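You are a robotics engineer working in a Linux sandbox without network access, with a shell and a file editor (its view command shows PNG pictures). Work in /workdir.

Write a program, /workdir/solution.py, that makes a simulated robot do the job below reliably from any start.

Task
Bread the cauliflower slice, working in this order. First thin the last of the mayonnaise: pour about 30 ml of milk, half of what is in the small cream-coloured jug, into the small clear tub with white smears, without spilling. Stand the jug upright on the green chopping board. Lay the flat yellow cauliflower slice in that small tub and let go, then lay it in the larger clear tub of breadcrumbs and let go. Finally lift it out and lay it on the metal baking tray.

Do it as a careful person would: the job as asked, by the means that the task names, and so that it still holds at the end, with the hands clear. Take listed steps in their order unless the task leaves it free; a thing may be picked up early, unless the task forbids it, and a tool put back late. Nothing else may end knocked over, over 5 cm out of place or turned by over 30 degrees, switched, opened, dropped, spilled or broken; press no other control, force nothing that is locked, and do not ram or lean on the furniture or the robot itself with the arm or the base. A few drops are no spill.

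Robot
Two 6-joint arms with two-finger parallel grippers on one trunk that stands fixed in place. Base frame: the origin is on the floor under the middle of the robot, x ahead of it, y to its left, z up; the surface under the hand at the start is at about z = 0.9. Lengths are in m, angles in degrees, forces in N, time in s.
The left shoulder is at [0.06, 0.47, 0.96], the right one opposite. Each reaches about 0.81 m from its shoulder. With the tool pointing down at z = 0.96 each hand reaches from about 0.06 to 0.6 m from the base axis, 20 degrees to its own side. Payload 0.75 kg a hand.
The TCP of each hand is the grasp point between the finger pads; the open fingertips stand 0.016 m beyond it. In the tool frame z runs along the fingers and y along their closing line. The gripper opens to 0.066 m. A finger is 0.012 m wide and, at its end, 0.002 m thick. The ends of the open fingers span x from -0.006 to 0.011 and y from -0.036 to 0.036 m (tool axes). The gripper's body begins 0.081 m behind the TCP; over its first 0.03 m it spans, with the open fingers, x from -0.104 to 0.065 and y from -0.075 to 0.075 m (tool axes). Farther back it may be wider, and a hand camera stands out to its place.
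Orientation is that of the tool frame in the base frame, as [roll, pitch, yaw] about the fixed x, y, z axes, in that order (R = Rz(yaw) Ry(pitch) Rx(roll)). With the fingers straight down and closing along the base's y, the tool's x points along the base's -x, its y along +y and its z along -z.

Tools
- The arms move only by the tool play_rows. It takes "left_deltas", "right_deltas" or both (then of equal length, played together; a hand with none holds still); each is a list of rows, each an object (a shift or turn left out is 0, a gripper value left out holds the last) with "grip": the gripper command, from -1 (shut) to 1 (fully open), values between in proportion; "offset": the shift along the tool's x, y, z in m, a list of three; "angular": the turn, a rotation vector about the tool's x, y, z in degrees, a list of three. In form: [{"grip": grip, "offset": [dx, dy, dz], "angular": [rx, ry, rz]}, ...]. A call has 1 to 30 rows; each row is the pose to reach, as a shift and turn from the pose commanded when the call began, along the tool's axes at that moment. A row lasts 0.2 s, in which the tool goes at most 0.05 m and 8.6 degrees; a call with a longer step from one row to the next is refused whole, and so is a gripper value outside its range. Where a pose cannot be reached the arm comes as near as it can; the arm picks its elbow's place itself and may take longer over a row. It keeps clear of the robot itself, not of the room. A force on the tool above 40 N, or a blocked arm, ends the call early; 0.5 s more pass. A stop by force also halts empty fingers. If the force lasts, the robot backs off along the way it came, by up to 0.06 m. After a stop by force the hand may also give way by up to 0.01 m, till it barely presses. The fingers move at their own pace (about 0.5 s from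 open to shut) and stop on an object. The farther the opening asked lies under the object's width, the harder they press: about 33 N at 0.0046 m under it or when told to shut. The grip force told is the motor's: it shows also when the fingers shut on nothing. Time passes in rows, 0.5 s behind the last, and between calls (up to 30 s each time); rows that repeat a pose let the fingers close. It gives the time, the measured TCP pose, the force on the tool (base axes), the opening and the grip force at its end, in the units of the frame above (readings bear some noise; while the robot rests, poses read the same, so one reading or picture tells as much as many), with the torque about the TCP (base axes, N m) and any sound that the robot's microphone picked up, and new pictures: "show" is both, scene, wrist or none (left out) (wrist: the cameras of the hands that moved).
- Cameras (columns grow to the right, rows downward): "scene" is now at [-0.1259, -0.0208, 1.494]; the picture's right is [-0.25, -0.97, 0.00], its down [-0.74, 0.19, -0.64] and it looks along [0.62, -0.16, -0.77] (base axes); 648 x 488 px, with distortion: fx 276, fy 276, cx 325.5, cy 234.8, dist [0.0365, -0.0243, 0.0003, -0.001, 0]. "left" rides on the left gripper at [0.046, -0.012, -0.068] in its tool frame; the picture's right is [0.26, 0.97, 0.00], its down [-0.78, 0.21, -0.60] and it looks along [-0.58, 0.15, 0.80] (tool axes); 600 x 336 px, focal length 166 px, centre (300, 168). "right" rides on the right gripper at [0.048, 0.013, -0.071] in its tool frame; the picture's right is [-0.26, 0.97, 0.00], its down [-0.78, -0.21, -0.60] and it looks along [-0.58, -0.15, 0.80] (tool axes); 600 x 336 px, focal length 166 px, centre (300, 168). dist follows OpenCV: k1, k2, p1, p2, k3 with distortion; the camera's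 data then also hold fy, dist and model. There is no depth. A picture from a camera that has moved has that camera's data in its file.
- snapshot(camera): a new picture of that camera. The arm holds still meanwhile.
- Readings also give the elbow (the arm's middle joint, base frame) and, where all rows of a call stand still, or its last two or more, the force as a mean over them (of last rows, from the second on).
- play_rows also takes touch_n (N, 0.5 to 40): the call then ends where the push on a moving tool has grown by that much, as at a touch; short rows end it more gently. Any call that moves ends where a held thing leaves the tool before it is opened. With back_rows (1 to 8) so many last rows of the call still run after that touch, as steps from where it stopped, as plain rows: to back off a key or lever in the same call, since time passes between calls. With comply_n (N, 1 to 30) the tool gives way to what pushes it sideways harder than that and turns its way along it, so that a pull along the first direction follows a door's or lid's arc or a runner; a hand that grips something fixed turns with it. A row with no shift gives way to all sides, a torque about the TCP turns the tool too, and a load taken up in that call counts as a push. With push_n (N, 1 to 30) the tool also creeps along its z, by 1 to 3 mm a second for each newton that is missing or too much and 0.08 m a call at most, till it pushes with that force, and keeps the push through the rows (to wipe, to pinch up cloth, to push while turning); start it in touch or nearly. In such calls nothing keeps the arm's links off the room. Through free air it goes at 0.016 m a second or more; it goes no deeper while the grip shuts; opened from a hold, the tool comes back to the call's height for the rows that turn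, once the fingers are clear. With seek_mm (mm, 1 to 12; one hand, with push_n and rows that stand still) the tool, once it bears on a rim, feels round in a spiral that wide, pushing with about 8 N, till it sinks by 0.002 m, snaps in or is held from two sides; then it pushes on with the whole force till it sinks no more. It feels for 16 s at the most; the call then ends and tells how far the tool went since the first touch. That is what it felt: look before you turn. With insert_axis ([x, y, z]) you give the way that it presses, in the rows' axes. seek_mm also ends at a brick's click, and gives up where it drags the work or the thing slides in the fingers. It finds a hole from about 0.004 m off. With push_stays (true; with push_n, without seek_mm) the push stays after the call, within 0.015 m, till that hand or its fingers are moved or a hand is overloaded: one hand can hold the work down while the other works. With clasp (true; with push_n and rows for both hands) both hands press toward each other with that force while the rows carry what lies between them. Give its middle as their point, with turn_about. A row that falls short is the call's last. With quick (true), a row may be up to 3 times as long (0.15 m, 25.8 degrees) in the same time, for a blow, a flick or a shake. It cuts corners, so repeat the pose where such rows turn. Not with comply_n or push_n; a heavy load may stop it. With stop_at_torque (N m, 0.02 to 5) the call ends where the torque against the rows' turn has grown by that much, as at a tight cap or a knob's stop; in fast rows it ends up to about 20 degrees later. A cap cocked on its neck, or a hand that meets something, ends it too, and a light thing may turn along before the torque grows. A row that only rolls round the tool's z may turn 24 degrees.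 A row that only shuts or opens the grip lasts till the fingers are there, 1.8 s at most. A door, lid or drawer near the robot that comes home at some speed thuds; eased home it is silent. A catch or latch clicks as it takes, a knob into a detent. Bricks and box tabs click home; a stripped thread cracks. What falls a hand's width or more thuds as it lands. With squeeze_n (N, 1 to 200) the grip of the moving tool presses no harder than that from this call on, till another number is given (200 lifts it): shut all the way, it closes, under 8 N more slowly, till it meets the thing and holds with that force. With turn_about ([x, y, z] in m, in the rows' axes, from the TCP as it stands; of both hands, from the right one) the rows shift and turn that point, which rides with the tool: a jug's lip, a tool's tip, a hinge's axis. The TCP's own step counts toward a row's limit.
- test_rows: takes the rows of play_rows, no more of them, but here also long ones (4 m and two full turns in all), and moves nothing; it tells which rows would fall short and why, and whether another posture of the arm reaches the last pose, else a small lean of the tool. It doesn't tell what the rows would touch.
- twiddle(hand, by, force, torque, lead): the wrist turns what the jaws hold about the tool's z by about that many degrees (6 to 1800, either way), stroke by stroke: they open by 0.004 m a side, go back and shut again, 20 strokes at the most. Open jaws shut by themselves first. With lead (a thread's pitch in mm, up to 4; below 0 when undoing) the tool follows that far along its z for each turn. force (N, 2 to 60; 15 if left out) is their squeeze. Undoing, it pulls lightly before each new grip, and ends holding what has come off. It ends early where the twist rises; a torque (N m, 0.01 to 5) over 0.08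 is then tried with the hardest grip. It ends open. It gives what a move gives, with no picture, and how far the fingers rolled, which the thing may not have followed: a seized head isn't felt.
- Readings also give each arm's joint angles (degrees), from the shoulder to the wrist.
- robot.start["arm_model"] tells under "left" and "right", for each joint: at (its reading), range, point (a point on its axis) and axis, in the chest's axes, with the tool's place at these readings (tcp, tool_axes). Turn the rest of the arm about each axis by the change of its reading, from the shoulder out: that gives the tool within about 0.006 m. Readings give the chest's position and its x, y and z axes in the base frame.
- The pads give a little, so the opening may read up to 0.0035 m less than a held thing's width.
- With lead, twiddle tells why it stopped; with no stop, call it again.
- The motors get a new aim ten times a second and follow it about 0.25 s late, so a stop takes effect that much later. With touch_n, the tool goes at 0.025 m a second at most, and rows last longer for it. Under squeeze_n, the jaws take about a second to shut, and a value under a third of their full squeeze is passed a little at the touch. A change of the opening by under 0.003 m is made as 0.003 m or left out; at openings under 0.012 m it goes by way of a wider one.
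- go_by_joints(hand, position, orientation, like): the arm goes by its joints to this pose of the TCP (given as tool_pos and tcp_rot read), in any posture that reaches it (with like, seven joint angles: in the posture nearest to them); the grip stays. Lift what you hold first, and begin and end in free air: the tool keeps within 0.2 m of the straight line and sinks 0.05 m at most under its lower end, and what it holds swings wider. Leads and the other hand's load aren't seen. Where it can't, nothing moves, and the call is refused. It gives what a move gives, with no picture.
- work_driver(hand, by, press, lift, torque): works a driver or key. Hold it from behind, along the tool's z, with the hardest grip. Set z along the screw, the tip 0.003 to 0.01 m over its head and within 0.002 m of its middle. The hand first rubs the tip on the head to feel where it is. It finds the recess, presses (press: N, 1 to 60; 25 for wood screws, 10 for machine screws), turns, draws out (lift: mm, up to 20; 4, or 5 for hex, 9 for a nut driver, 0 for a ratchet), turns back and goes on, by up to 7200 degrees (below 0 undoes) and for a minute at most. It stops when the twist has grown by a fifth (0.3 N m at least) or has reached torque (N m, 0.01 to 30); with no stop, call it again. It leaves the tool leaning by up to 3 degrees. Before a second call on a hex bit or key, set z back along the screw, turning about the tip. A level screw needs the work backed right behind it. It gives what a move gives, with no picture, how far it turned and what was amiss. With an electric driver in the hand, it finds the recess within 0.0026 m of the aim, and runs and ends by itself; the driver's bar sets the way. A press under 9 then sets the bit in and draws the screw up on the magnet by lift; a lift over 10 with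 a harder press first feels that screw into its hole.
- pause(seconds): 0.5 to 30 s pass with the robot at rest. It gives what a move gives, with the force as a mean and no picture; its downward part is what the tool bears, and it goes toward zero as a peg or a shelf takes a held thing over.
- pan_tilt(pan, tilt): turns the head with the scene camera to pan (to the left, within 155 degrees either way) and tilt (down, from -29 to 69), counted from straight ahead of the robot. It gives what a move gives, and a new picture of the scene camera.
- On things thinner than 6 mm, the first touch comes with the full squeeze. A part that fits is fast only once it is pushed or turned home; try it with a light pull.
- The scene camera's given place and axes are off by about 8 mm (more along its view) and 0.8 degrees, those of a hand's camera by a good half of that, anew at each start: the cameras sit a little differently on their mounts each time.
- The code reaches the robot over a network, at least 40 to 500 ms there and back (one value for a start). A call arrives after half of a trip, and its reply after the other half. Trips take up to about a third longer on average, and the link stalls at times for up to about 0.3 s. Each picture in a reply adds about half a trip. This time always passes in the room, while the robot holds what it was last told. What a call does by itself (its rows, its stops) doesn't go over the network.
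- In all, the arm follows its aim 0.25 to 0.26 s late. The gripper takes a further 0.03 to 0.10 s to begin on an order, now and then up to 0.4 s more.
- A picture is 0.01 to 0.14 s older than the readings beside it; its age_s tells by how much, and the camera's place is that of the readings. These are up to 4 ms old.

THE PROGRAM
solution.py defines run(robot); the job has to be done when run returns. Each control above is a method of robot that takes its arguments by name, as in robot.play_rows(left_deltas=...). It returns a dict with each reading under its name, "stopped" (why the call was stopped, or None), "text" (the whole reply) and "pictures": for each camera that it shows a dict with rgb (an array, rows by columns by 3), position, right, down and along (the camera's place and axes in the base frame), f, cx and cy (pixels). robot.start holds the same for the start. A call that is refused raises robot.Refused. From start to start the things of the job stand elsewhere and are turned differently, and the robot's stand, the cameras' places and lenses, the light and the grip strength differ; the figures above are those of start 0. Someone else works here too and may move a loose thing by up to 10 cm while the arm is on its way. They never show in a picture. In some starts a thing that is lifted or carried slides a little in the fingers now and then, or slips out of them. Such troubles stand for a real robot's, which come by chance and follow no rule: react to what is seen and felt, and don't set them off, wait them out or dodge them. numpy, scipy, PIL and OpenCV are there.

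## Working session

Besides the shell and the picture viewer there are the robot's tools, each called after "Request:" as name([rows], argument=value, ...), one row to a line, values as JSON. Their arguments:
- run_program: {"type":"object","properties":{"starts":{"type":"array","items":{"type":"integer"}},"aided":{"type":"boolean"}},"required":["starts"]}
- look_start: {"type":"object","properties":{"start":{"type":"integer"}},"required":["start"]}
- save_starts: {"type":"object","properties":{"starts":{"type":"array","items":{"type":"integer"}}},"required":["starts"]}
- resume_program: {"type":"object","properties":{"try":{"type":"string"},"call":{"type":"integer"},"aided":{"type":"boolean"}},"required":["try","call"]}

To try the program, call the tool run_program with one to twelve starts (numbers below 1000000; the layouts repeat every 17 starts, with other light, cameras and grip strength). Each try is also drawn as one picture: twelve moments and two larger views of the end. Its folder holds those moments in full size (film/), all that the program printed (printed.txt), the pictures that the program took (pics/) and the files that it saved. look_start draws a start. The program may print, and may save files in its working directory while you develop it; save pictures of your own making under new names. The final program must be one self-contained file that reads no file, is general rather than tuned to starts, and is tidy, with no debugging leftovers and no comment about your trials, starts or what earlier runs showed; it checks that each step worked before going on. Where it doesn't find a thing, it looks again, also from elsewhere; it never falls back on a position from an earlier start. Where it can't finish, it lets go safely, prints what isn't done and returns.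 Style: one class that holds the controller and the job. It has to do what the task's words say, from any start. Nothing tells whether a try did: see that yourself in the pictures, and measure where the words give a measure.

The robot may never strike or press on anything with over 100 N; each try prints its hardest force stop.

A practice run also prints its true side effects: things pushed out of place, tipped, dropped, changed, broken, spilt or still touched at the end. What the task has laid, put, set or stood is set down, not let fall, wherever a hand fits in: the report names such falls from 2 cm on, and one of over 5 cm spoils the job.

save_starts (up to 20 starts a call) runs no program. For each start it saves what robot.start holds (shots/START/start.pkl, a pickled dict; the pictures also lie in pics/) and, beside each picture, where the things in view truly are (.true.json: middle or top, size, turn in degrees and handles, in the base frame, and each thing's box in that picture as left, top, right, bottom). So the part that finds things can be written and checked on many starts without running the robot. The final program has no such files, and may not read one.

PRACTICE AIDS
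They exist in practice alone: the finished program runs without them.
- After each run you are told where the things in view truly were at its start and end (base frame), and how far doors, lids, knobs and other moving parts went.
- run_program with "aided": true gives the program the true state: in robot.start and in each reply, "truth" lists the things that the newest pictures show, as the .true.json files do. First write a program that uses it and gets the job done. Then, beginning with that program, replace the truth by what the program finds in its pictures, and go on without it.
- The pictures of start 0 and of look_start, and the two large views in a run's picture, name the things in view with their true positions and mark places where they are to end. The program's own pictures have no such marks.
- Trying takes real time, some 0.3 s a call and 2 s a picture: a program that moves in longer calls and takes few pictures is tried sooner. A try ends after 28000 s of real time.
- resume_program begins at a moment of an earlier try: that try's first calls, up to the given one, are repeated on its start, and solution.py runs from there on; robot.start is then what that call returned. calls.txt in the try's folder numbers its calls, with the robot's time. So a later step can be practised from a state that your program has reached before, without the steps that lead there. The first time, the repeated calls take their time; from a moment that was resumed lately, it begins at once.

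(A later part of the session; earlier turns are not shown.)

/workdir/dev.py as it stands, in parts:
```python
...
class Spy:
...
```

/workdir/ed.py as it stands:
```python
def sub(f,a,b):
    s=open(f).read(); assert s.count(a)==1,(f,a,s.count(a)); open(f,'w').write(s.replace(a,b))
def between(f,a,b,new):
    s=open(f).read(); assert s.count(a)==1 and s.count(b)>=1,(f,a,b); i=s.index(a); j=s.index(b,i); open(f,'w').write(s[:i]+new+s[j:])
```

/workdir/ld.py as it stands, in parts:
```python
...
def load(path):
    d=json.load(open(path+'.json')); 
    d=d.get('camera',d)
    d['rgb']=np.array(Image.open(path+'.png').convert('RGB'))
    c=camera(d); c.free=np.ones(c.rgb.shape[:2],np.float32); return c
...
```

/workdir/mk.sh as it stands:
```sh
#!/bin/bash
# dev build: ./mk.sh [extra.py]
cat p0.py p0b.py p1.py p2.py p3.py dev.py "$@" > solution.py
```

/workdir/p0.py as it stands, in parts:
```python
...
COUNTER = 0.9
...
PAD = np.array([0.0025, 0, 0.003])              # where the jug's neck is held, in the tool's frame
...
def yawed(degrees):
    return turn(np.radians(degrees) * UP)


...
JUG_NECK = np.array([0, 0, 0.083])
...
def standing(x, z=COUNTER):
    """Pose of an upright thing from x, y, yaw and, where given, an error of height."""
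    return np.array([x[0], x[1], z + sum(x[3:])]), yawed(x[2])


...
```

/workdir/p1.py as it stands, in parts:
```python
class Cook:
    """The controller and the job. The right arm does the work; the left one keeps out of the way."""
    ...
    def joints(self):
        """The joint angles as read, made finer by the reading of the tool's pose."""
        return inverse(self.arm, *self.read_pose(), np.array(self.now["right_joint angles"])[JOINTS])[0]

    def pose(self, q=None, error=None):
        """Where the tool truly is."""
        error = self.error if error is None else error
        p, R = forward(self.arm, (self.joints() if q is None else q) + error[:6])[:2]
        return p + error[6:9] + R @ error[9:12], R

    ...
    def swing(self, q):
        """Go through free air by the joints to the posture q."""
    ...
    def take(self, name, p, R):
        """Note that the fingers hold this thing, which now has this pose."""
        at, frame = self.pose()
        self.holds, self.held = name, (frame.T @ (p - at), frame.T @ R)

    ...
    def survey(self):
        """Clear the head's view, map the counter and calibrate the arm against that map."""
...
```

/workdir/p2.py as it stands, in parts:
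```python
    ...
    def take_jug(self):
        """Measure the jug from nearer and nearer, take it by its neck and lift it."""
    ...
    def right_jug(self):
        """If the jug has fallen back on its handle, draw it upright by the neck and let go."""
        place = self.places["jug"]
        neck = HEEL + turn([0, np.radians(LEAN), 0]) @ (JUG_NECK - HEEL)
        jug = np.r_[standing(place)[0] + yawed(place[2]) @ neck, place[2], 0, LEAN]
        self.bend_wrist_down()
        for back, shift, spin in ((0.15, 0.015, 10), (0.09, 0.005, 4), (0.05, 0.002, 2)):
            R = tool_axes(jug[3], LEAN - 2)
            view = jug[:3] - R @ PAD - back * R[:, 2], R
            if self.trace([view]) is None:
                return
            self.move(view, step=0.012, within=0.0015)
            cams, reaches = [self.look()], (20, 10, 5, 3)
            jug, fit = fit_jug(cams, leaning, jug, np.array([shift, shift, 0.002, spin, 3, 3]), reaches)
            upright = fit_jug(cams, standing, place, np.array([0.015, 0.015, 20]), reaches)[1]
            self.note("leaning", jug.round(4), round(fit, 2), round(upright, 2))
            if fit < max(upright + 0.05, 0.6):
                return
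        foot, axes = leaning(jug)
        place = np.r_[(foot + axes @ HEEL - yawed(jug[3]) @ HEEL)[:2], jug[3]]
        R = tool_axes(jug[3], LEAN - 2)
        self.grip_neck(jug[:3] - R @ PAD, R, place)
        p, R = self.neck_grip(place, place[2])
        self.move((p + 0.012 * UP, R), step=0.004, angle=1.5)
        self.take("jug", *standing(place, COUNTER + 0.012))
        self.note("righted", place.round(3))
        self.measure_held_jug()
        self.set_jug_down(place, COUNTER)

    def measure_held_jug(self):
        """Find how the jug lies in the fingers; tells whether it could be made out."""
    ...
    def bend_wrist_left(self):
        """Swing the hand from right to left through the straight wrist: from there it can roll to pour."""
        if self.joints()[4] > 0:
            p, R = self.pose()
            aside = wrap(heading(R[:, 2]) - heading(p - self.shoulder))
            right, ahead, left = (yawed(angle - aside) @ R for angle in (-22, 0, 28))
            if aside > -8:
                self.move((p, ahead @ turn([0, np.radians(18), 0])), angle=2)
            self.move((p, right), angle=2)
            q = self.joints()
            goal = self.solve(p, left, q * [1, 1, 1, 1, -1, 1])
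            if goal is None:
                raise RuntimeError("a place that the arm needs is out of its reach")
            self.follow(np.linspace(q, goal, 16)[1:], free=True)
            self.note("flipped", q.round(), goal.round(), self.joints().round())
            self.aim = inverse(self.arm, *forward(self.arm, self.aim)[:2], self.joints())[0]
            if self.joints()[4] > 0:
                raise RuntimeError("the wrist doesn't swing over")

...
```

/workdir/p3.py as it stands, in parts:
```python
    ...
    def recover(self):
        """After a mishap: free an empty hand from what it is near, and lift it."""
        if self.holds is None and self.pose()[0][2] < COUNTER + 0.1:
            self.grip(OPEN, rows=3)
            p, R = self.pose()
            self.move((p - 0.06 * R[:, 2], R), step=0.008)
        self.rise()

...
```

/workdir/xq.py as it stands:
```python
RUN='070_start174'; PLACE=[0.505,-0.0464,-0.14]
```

Request:
resume_program(try="070_start174", call=27, aided=true)

```text
start 174: the program ran to its end; ended at 127 s after 44 calls; force stops 0; side effects: milk jug is still touched; picture: runs/072_start174/film.png
truly, at the start (base frame, m): milk jug middle [0.518, -0.04, 0.95], turned 0.0 degrees; mayonnaise tub middle [0.42, -0.17, 0.92], turned -90.0 degrees; chopping board top [0.401, 0.266, 0.907], turned 33.0 degrees; narrow cauliflower slice middle [0.356, 0.004, 0.908], turned 146.0 degrees; mayo tub top [0.42, -0.17, 0.904], turned -90.0 degrees; crumb tub top [0.343, -0.407, 0.904], turned 80.0 degrees; tray top [0.67, -0.25, 0.904], turned -90.0 degrees; crumb tub middle [0.343, -0.407, 0.926], turned 80.0 degrees; chopping board middle [0.401, 0.266, 0.903], turned 33.0 degrees; top right drawer unit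 drawer middle [0.459, -0.4, 0.781], slid to 0.0 (shut 0.0, open 0.475); baking tray middle [0.67, -0.25, 0.909], turned -90.0 degrees
truly, at the end (base frame, m): milk jug middle [0.511, -0.037, 1.014], turned 0.0 degrees; mayonnaise tub middle [0.42, -0.17, 0.92], turned -90.0 degrees; chopping board top [0.401, 0.266, 0.907], turned 33.0 degrees; narrow cauliflower slice middle [0.356, 0.004, 0.908], turned 146.0 degrees; mayo tub top [0.42, -0.17, 0.904], turned -90.0 degrees; crumb tub top [0.343, -0.407, 0.904], turned 80.0 degrees; tray top [0.67, -0.25, 0.904], turned -90.0 degrees; herb jar lid middle [0.73, 0.05, 1.028], turned -90.0 degrees; herb jar middle [0.73, 0.05, 0.967], turned -90.0 degrees; baking tray middle [0.67, -0.25, 0.909], turned -90.0 degrees; chopping board middle [0.401, 0.266, 0.903], turned 33.0 degrees; topping canister lid middle [0.827, 0.079, 1.011], turned -70.0 degrees; grated topping canister middle [0.827, 0.079, 0.956], turned -70.0 degrees; crumb tub middle [0.343, -0.407, 0.926], turned 80.0 degrees; breadcrumb canister lid middle [0.9, -0.13, 1.019], turned -100.0 degrees; lid middle [0.87, -0.24, 1.054], turned -80.0 degrees
truly, parts that move: top right drawer unit drawer slides from 0 (shut) to 475 (open) mm: 0 at the start, 0 to 0 on the way, 0 at the end; kitchen scale tare button slides from 0 (shut) to 2 (open) mm: -0 at the start, -0 to -0 on the way, -0 at the end
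0.21  0.28  0.08 -0.22 -0.16] [ 0.2   0.54 -0.22 -0.08  0.22  0.16] [-1.  1.  1.] [-0.4  0.7 -0.5]
69.8 settled 0 [-0.4  0.7 -0.5]
69.8 leaning [ 0.5697 -0.0595  0.978  -4.9534  5.6219 44.6527] 0.85 0.4
72.8   it [-0.12 -0.1   0.67 -0.06 -0.58 -0.35] [0.22 0.57 0.44 0.06 0.58 0.35] [-1.  1. -1.] [-0.7  0.6  2.6]
73.8   it [ 0.07 -0.13  0.31 -0.23  0.12  0.04] [ 0.03  0.61  0.13  0.23 -0.12 -0.04] [-1.  1.  1.] [0.8 0.7 0.3]
73.8 settled 1 [0.8 0.7 0.3]
73.8 at [-0.7  0.8  0.3] [ 48.  47.  42. -33.  66.  64.]
      TRUE milk jug [0.552, -0.047, 0.94] 3.0 46 [0.86, 1.02]
76.4 grip 0.0597 8.7
      TRUE milk jug [0.51, -0.039, 0.95] 1.0 3 [0.898, 1.003]
80.8 righted [ 0.504 -0.046 -4.953]
80.8 held [-3.7 -0.4 -9.9] [-0.5  1.5  0.4] 0.78
      TRUE milk jug [0.513, -0.037, 0.964] 0.0 2 [0.911, 1.016]
82.3   it [-0.15 -0.23 -0.   -0.87  0.15 -0.03] [-0.12  3.39  0.78  0.87 -0.14  0.03] [ 1. -1. -1.] [-2.2  1.8 -4.9]
83.2   it [-0.2  -0.17 -0.03 -0.77  0.09 -0.1 ] [-0.07  3.32  0.8   0.77 -0.08  0.1 ] [ 1. -1. -1.] [-2.5  1.9 -4. ]
83.2 settled 1 [-2.5  1.9 -4. ]
      TRUE milk jug [0.512, -0.038, 0.95] 0.0 3 [0.897, 1.003]
85.2 jug down [-1.2  0.9  1.9] [ 58.  37.  71. -66.  60.  98.]
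86.0 eased 0.9901 [8.6, 14.6, -0.8]
      TRUE milk jug [0.51, -0.038, 0.95] 0.0 0 [0.9, 1.0]
87.2 opened 0.9901 0.0628
88.1 eased 0.9901 [7.3, 12.4, -2.3]
89.1 opened 0.9901 0.0655
93.2 see jug [  0.865   0.578 186.493] 0.62
99.1 see jug [  0.501  -0.044 175.956] 0.89
103.1 calib 4 56 4 [ 1.2  0.1 -0.3 -5.2 -0.2 -1.8] [ 0.6  0.5 -0.1  0.4  0.   0.4 -4.  -7.3 -4.3] [5.  8.5 0.7] 0.33
103.1 calib 4 62 4 [ 1.2  0.1 -0.3 -5.2 -0.2 -1.8] [ 0.6  0.5 -0.1  0.4  0.   0.4 -4.  -7.3 -4.3] [5.  8.5 0.7] 0.32
103.1 see jug [ 0.498 -0.043  0.015] 0.82
114.8 jug [ 0.4971 -0.0431 -0.4123  0.0032] 0.79
116.6 jug [ 0.4971 -0.0432 -0.557   0.0026] 0.8
118.0   it [-0.14  0.09 -0.02 -0.58 -0.28  0.05] [ 0.24  0.23  0.99  0.58  0.28 -0.06] [-1.  1. -1.] [-1.  -0.4 -0.1]
118.0 settled 0 [-1.  -0.4 -0.1]
118.0 jug [ 0.498  -0.0435 -0.3972  0.0014] 0.7
120.5   it [-0.15  0.08  0.12 -0.41 -0.51 -0.03] [0.25 0.27 0.86 0.41 0.51 0.02] [-1.  1. -1.] [-0.4 -0.4  1.3]
121.5   it [-0.09  0.03 -0.04  0.28  0.03 -0.58] [ 0.19  0.24  0.26 -0.28 -0.03  0.58] [-1.  1.  1.] [-0.6  0.8  0.4]
121.5 settled 1 [-0.6  0.8  0.4]
121.5 at [-0.3  0.9 -0.5] [ 53.  25.  92. -80.  31. 102.]
124.4 grip 0.0601 8.9
      TRUE milk jug [0.511, -0.037, 1.014] 0.0 0 [0.963, 1.064]
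127.0 held [ 0.5  0.2 -0.6] [ 0.2 -0.4  0.1] 0.81
```

```bash
cd /workdir; grep "leaning" runs/072_start174/log.txt; cat > e7.py <<'E'
from ed import *
sub('p2.py','''        self.take("jug", *standing(place, COUNTER + 0.012))
''','''        p, R = self.pose()
        self.take("jug", p + R @ PAD - JUG_NECK, yawed(place[2]))
''')
E
python e7.py; cat > x24.py <<'E'

def run(robot):
    st=pickle.load(open(f'/workdir/shots/{N%17}/start.pkl','rb'))
    spy=Spy(robot); spy.start={**st,**robot.start}
    c=Cook(spy); c.swing(c.joints()); c.recover(); q=c.joints(); c.survey(); c.swing(q)
    c.fallen='jug'; c.places['jug']=np.array(PLACE)
    try:
        c.take_jug(); print('held', c.measure_held_jug())
    except RuntimeError as e: print('MISHAP',e)
    print(''.join(l for l in open('log.txt') if '  it' not in l and 'calib' not in l))
E
echo "N=75; PLACE=[0.5499,-0.1458,1.52]" > xq.py; ./mk.sh xq.py x24.py; sed -n 25,29p runs/052_start75/calls.txt; grep "jug \[" runs/062_start143/log.txt | head -6;  sed -n 24,28p runs/062_start143/calls.txt
```

```text
65.5 leaning [ 0.5696 -0.0591  0.9792 -7.4311  3.33   45.1963] 0.88 0.45
67.8 leaning [ 0.5704 -0.0592  0.9777 -5.7461  4.8234 45.3901] 0.86 0.36
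69.8 leaning [ 0.5697 -0.0595  0.978  -4.9534  5.6219 44.6527] 0.85 0.4
25 56.6 s play_rows
26 59.5 s play_rows
27 63.7 s play_rows
28 64.8 s go_by_joints
29 66.0 s play_rows
      TRUE milk jug [0.568, -0.14, 0.95] 0.0 0 [0.9, 1.0]
29.5 see jug [  0.55   -0.137 186.656] 0.9
33.2 see jug [ 0.546 -0.137  0.528] 0.84
46.0 jug [ 0.5451 -0.1383 -0.4555  0.0013] 0.82
48.5 jug [ 0.5454 -0.1382 -0.5674  0.0013] 0.83
52.1 jug [ 0.5456 -0.1378 -0.4078  0.0011] 0.74
24 58.4 s play_rows
25 61.8 s play_rows
26 62.9 s go_by_joints
27 64.8 s play_rows
28 66.3 s play_rows
```

Request:
resume_program(try="052_start75", call=28, aided=true)

```text
start 75: the program ran to its end; ended at 166 s after 53 calls; force stops 0; side effects: milk jug is still touched; picture: runs/073_start75/film.png
truly, at the start (base frame, m): milk jug middle [0.568, -0.14, 0.95], turned 0.0 degrees; mayonnaise tub middle [0.376, -0.294, 0.92], turned 179.0 degrees; chopping board top [0.441, 0.23, 0.907], turned 162.0 degrees; narrow cauliflower slice middle [0.36, -0.097, 0.908], turned 66.0 degrees; mayo tub top [0.376, -0.294, 0.904], turned 179.0 degrees; crumb tub top [0.381, -0.521, 0.904], turned 9.0 degrees; tray top [0.72, -0.35, 0.904], turned -90.0 degrees; crumb tub middle [0.381, -0.521, 0.926], turned 9.0 degrees; chopping board middle [0.441, 0.23, 0.903], turned 162.0 degrees
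truly, at the end (base frame, m): milk jug middle [0.563, -0.133, 1.016], turned 20.0 degrees; mayonnaise tub middle [0.376, -0.294, 0.92], turned 179.0 degrees; chopping board top [0.441, 0.23, 0.907], turned 162.0 degrees; narrow cauliflower slice middle [0.36, -0.097, 0.908], turned 66.0 degrees; mayo tub top [0.376, -0.294, 0.904], turned 179.0 degrees; crumb tub top [0.381, -0.521, 0.904], turned 9.0 degrees; tray top [0.72, -0.35, 0.904], turned -90.0 degrees; herb jar lid middle [0.78, -0.05, 1.028], turned -90.0 degrees; herb jar middle [0.78, -0.05, 0.967], turned -90.0 degrees; baking tray middle [0.72, -0.35, 0.909], turned -90.0 degrees; topping canister lid middle [0.877, -0.021, 1.011], turned -70.0 degrees; grated topping canister middle [0.877, -0.021, 0.956], turned -70.0 degrees; chopping board middle [0.441, 0.23, 0.903], turned 162.0 degrees; kitchen scale tare button middle [0.584, 0.755, 0.919], slid to -0.0 (shut 0.0, open 0.002); breadcrumb canister lid middle [0.95, -0.23, 1.019], turned -100.0 degrees; lid middle [0.92, -0.34, 1.054], turned -80.0 degrees
truly, parts that move: kitchen scale tare button slides from 0 (shut) to 2 (open) mm: -0 at the start, -0 to -0 on the way, -0 at the end; top right drawer unit drawer slides from 0 (shut) to 475 (open) mm: 0 at the start, 0 to 0 on the way, 0 at the end; second right drawer unit drawer slides from 0 (shut) to 475 (open) mm: 0 at the start, 0 to 0 on the way, 0 at the end
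held True
      TRUE milk jug [0.606, -0.137, 0.94] 23.0 48 [0.857, 1.022]
      TRUE mayonnaise tub [0.376, -0.294, 0.92] 179.0 0 [0.9, 0.94]
      TRUE narrow cauliflower slice [0.36, -0.097, 0.908] 66.0 0 [0.9, 0.916]
      TRUE baking tray [0.72, -0.35, 0.909] -90.0 0 [0.9, 0.918]
      TRUE chopping board [0.441, 0.23, 0.903] 162.0 0 [0.9, 0.907]
      TRUE crumb tub [0.381, -0.521, 0.926] 9.0 0 [0.9, 0.952]
71.8 see tray [ 0.668 -0.342 86.016] 0.67
97.4 settled 1 [0.4 0.7 0.1]
97.4 leaning [ 0.6194 -0.1467  0.9746  1.9316  2.7064 46.7862] 0.88 0.46
101.3 settled 1 [-0.   0.9 -0.9]
101.3 leaning [ 0.6193 -0.1464  0.9751  6.0885  7.4239 46.2387] 0.89 0.38
103.7 settled 0 [-0.4 -1.3  0.4]
103.7 leaning [ 0.6197 -0.1466  0.9748  6.5298  8.2319 46.6083] 0.8 0.44
107.1 settled 0 [-1.1  0.5  0.1]
107.1 at [ 0.6  0.6 -0.8] [ 37.  36.  63. -30.  44.  45.]
      TRUE milk jug [0.606, -0.136, 0.94] 23.0 47 [0.858, 1.021]
109.9 grip 0.0597 7.1
      TRUE milk jug [0.559, -0.132, 0.95] 21.0 5 [0.895, 1.006]
114.6 righted [ 0.55  -0.144  6.53 ]
114.6 held [-1.7  1.1 -2.8] [-0.6  4.4  0.1] 0.72
      TRUE milk jug [0.562, -0.133, 0.963] 20.0 1 [0.912, 1.014]
118.6 settled 2 [-1.5  0.3 -3.7]
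      TRUE milk jug [0.563, -0.132, 0.95] 21.0 2 [0.898, 1.002]
120.6 jug down [0.4 1.3 2.3] [ 45.  23.  96. -94.  35. 111.]
121.6 eased 0.9914 [1.8, 3.7, -3.9]
      TRUE milk jug [0.561, -0.132, 0.95] 21.0 0 [0.9, 1.0]
122.8 opened 0.9919 0.0632
123.8 eased 0.9923 [-0.7, -1.6, -4.2]
125.0 opened 0.993 0.0659
129.0 see jug [  0.893  -0.231 194.685] 0.64
134.7 see jug [ 0.54  -0.142 18.483] 0.79
139.5 see jug [ 0.543 -0.143 20.169] 0.8
152.5 jug [ 0.544  -0.1437 20.0614  0.0007] 0.83
154.6 jug [ 0.5437 -0.1435 20.5353  0.0016] 0.83
156.7 settled 0 [ 0.  -1.2 -1.3]
156.7 jug [ 0.5437 -0.1439 21.0055 -0.0009] 0.74
159.6 settled 0 [-1.7 -1.  -1.9]
159.6 at [ 2.5 -0.7 -0.9] [ 44.  21.  99. -89.  30. 107.]
162.4 grip 0.0608 9.5
      TRUE milk jug [0.563, -0.133, 1.015] 20.0 0 [0.965, 1.065]
165.2 held [ 1.8 -0.   1.1] [ 0.8 -0.6  0.4] 0.8
```

```bash
cd /workdir; ls; cat mk.sh; cat x24.py; cat fin.py; wc -l p0.py p0b.py p1.py p2.py p3.py
```

```text
__pycache__
ba.py
cal5.pkl
cams3.pkl
chk.py
crop.py
dev.py
devbase.py
e1.py
e2.py
e3.py
e4.py
e5.py
e6.py
e7.py
ed.py
fin.py
final_a.py
final_b.py
final_c.py
final_try.py
finfit.py
jugfit.py
k1.py
k10.py
k11.py
k12.py
k13.py
k14.py
k2.py
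k3.py
k4.py
k5.py
k6.py
k7.py
k8.py
k9.py
kin.py
lay.py
ld.py
log.txt
mk.sh
mont.py
offs.py
p0.py
p0_a.py
p0_b.py
p0_c.py
p0_v2.py
p0_v3.py
p0_v4.py
p0_v5.py
p0_v6.py
p0_v7.py
p0b.py
p0b_a.py
p0b_b.py
p0b_c.py
p0b_v1.py
p0b_v2.py
p0b_v3.py
p0b_v4.py
p0b_v5.py
p0b_v6.py
p0b_v7.py
p1.py
p1_a.py
p1_b.py
p1_c.py
p1_old.py
p1_v1.py
p1_v2.py
p1_v3.py
p1_v4.py
p1_v5.py
p1_v6.py
p1_v7.py
p2.py
p2_a.py
p2_b.py
p2_c.py
p2_old.py
p2_v1.py
p2_v2.py
p2_v3.py
p2_v4.py
p2_v5.py
p2_v6.py
p2_v7.py
p3.py
p3_a.py
p3_b.py
p3_c.py
p3_v1.py
p3_v2.py
p3_v3.py
p3_v4.py
p3_v5.py
p3_v6.py
p3_v7.py
pics
reg.py
reg3.pkl
reg3.py
rp.py
runs
shapes.py
shots
solution.py
start0
t1.py
t10.py
t11.py
t12.py
t13.py
t14.py
t15.py
t16.py
t17.py
t18.py
t19.py
t2.py
t20.py
t21.py
t22.py
t23.py
t24.py
t25.py
t26.py
t27.py
t28.py
t29.py
t3.py
t30.py
t31.py
t32.py
t33.py
t34.py
t35.py
t36.py
t37.py
t38.py
t39.py
t4.py
t40.py
t41.py
t5.py
t6.py
t7.py
t8.py
t9.py
tidy1.py
tidy2.py
tr.py
v
vis.py
x0.py
x1.py
x10.py
x11.py
x12.py
x13.py
x14.py
x15.py
x16.py
x17.py
x18.py
x19.py
x19a.py
x19b.py
x2.py
x20.py
x21.py
x22.py
x23.py
x24.py
x3.py
x4.py
x5.py
x6.py
x7.py
x8.py
x9.py
xq.py
#!/bin/bash
# dev build: ./mk.sh [extra.py]
cat p0.py p0b.py p1.py p2.py p3.py dev.py "$@" > solution.py

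def run(robot):
    st=pickle.load(open(f'/workdir/shots/{N%17}/start.pkl','rb'))
    spy=Spy(robot); spy.start={**st,**robot.start}
    c=Cook(spy); c.swing(c.joints()); c.recover(); q=c.joints(); c.survey(); c.swing(q)
    c.fallen='jug'; c.places['jug']=np.array(PLACE)
    try:
        c.take_jug(); print('held', c.measure_held_jug())
    except RuntimeError as e: print('MISHAP',e)
    print(''.join(l for l in open('log.txt') if '  it' not in l and 'calib' not in l))
"""build the final solution.py: no dev part, no notes"""
import re, ast, sys
s=''.join(open(f'{n}.py').read() for n in ('p0','p0b','p1','p2','p3'))
s='\n'.join(l for l in s.split('\n') if not l.strip().startswith('self.note('))
s=re.sub(r'\n{4,}','\n\n\n',s).rstrip('\n')+'\n'
assert 'note' not in s.replace('unless noted','').replace('Note that',''), 'note left'
tree=ast.parse(s)
names={n.id for n in ast.walk(tree) if isinstance(n,ast.Name) and isinstance(n.ctx,ast.Load)}|{n.attr for n in ast.walk(tree) if isinstance(n,ast.Attribute) and isinstance(n.ctx,ast.Load)}
for n in ast.walk(tree):
    if isinstance(n,(ast.Import,ast.ImportFrom)):
        for a in n.names:
            if (a.asname or a.name) not in names: print('unused import',a.name)
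    if isinstance(n,ast.FunctionDef):
        if n.name not in names and n.name not in('run','__init__'): print('unused def',n.name)
        loc={m.id for m in ast.walk(n) if isinstance(m,ast.Name) and isinstance(m.ctx,ast.Load)}
        for m in ast.walk(n):
            if isinstance(m,ast.Name) and isinstance(m.ctx,ast.Store) and m.id not in loc and m.id!='_': print('unused local',n.name,m.id)
        for a in n.args.args:
            if a.arg not in loc: print('unused arg',n.name,a.arg)
for n in tree.body:
    if isinstance(n,ast.Assign):
        for t in ast.walk(n.targets[0]):
            if isinstance(t,ast.Name) and t.id not in names: print('unused const',t.id)
for i,l in enumerate(s.split('\n'),1):
    if len(l)>110: print('long',i,len(l))
open(sys.argv[1] if len(sys.argv)>1 else 'solution.py','w').write(s); print(len(s.split('\n')),'lines')
  392 p0.py
  170 p0b.py
  361 p1.py
  309 p2.py
  308 p3.py
 1540 total
```

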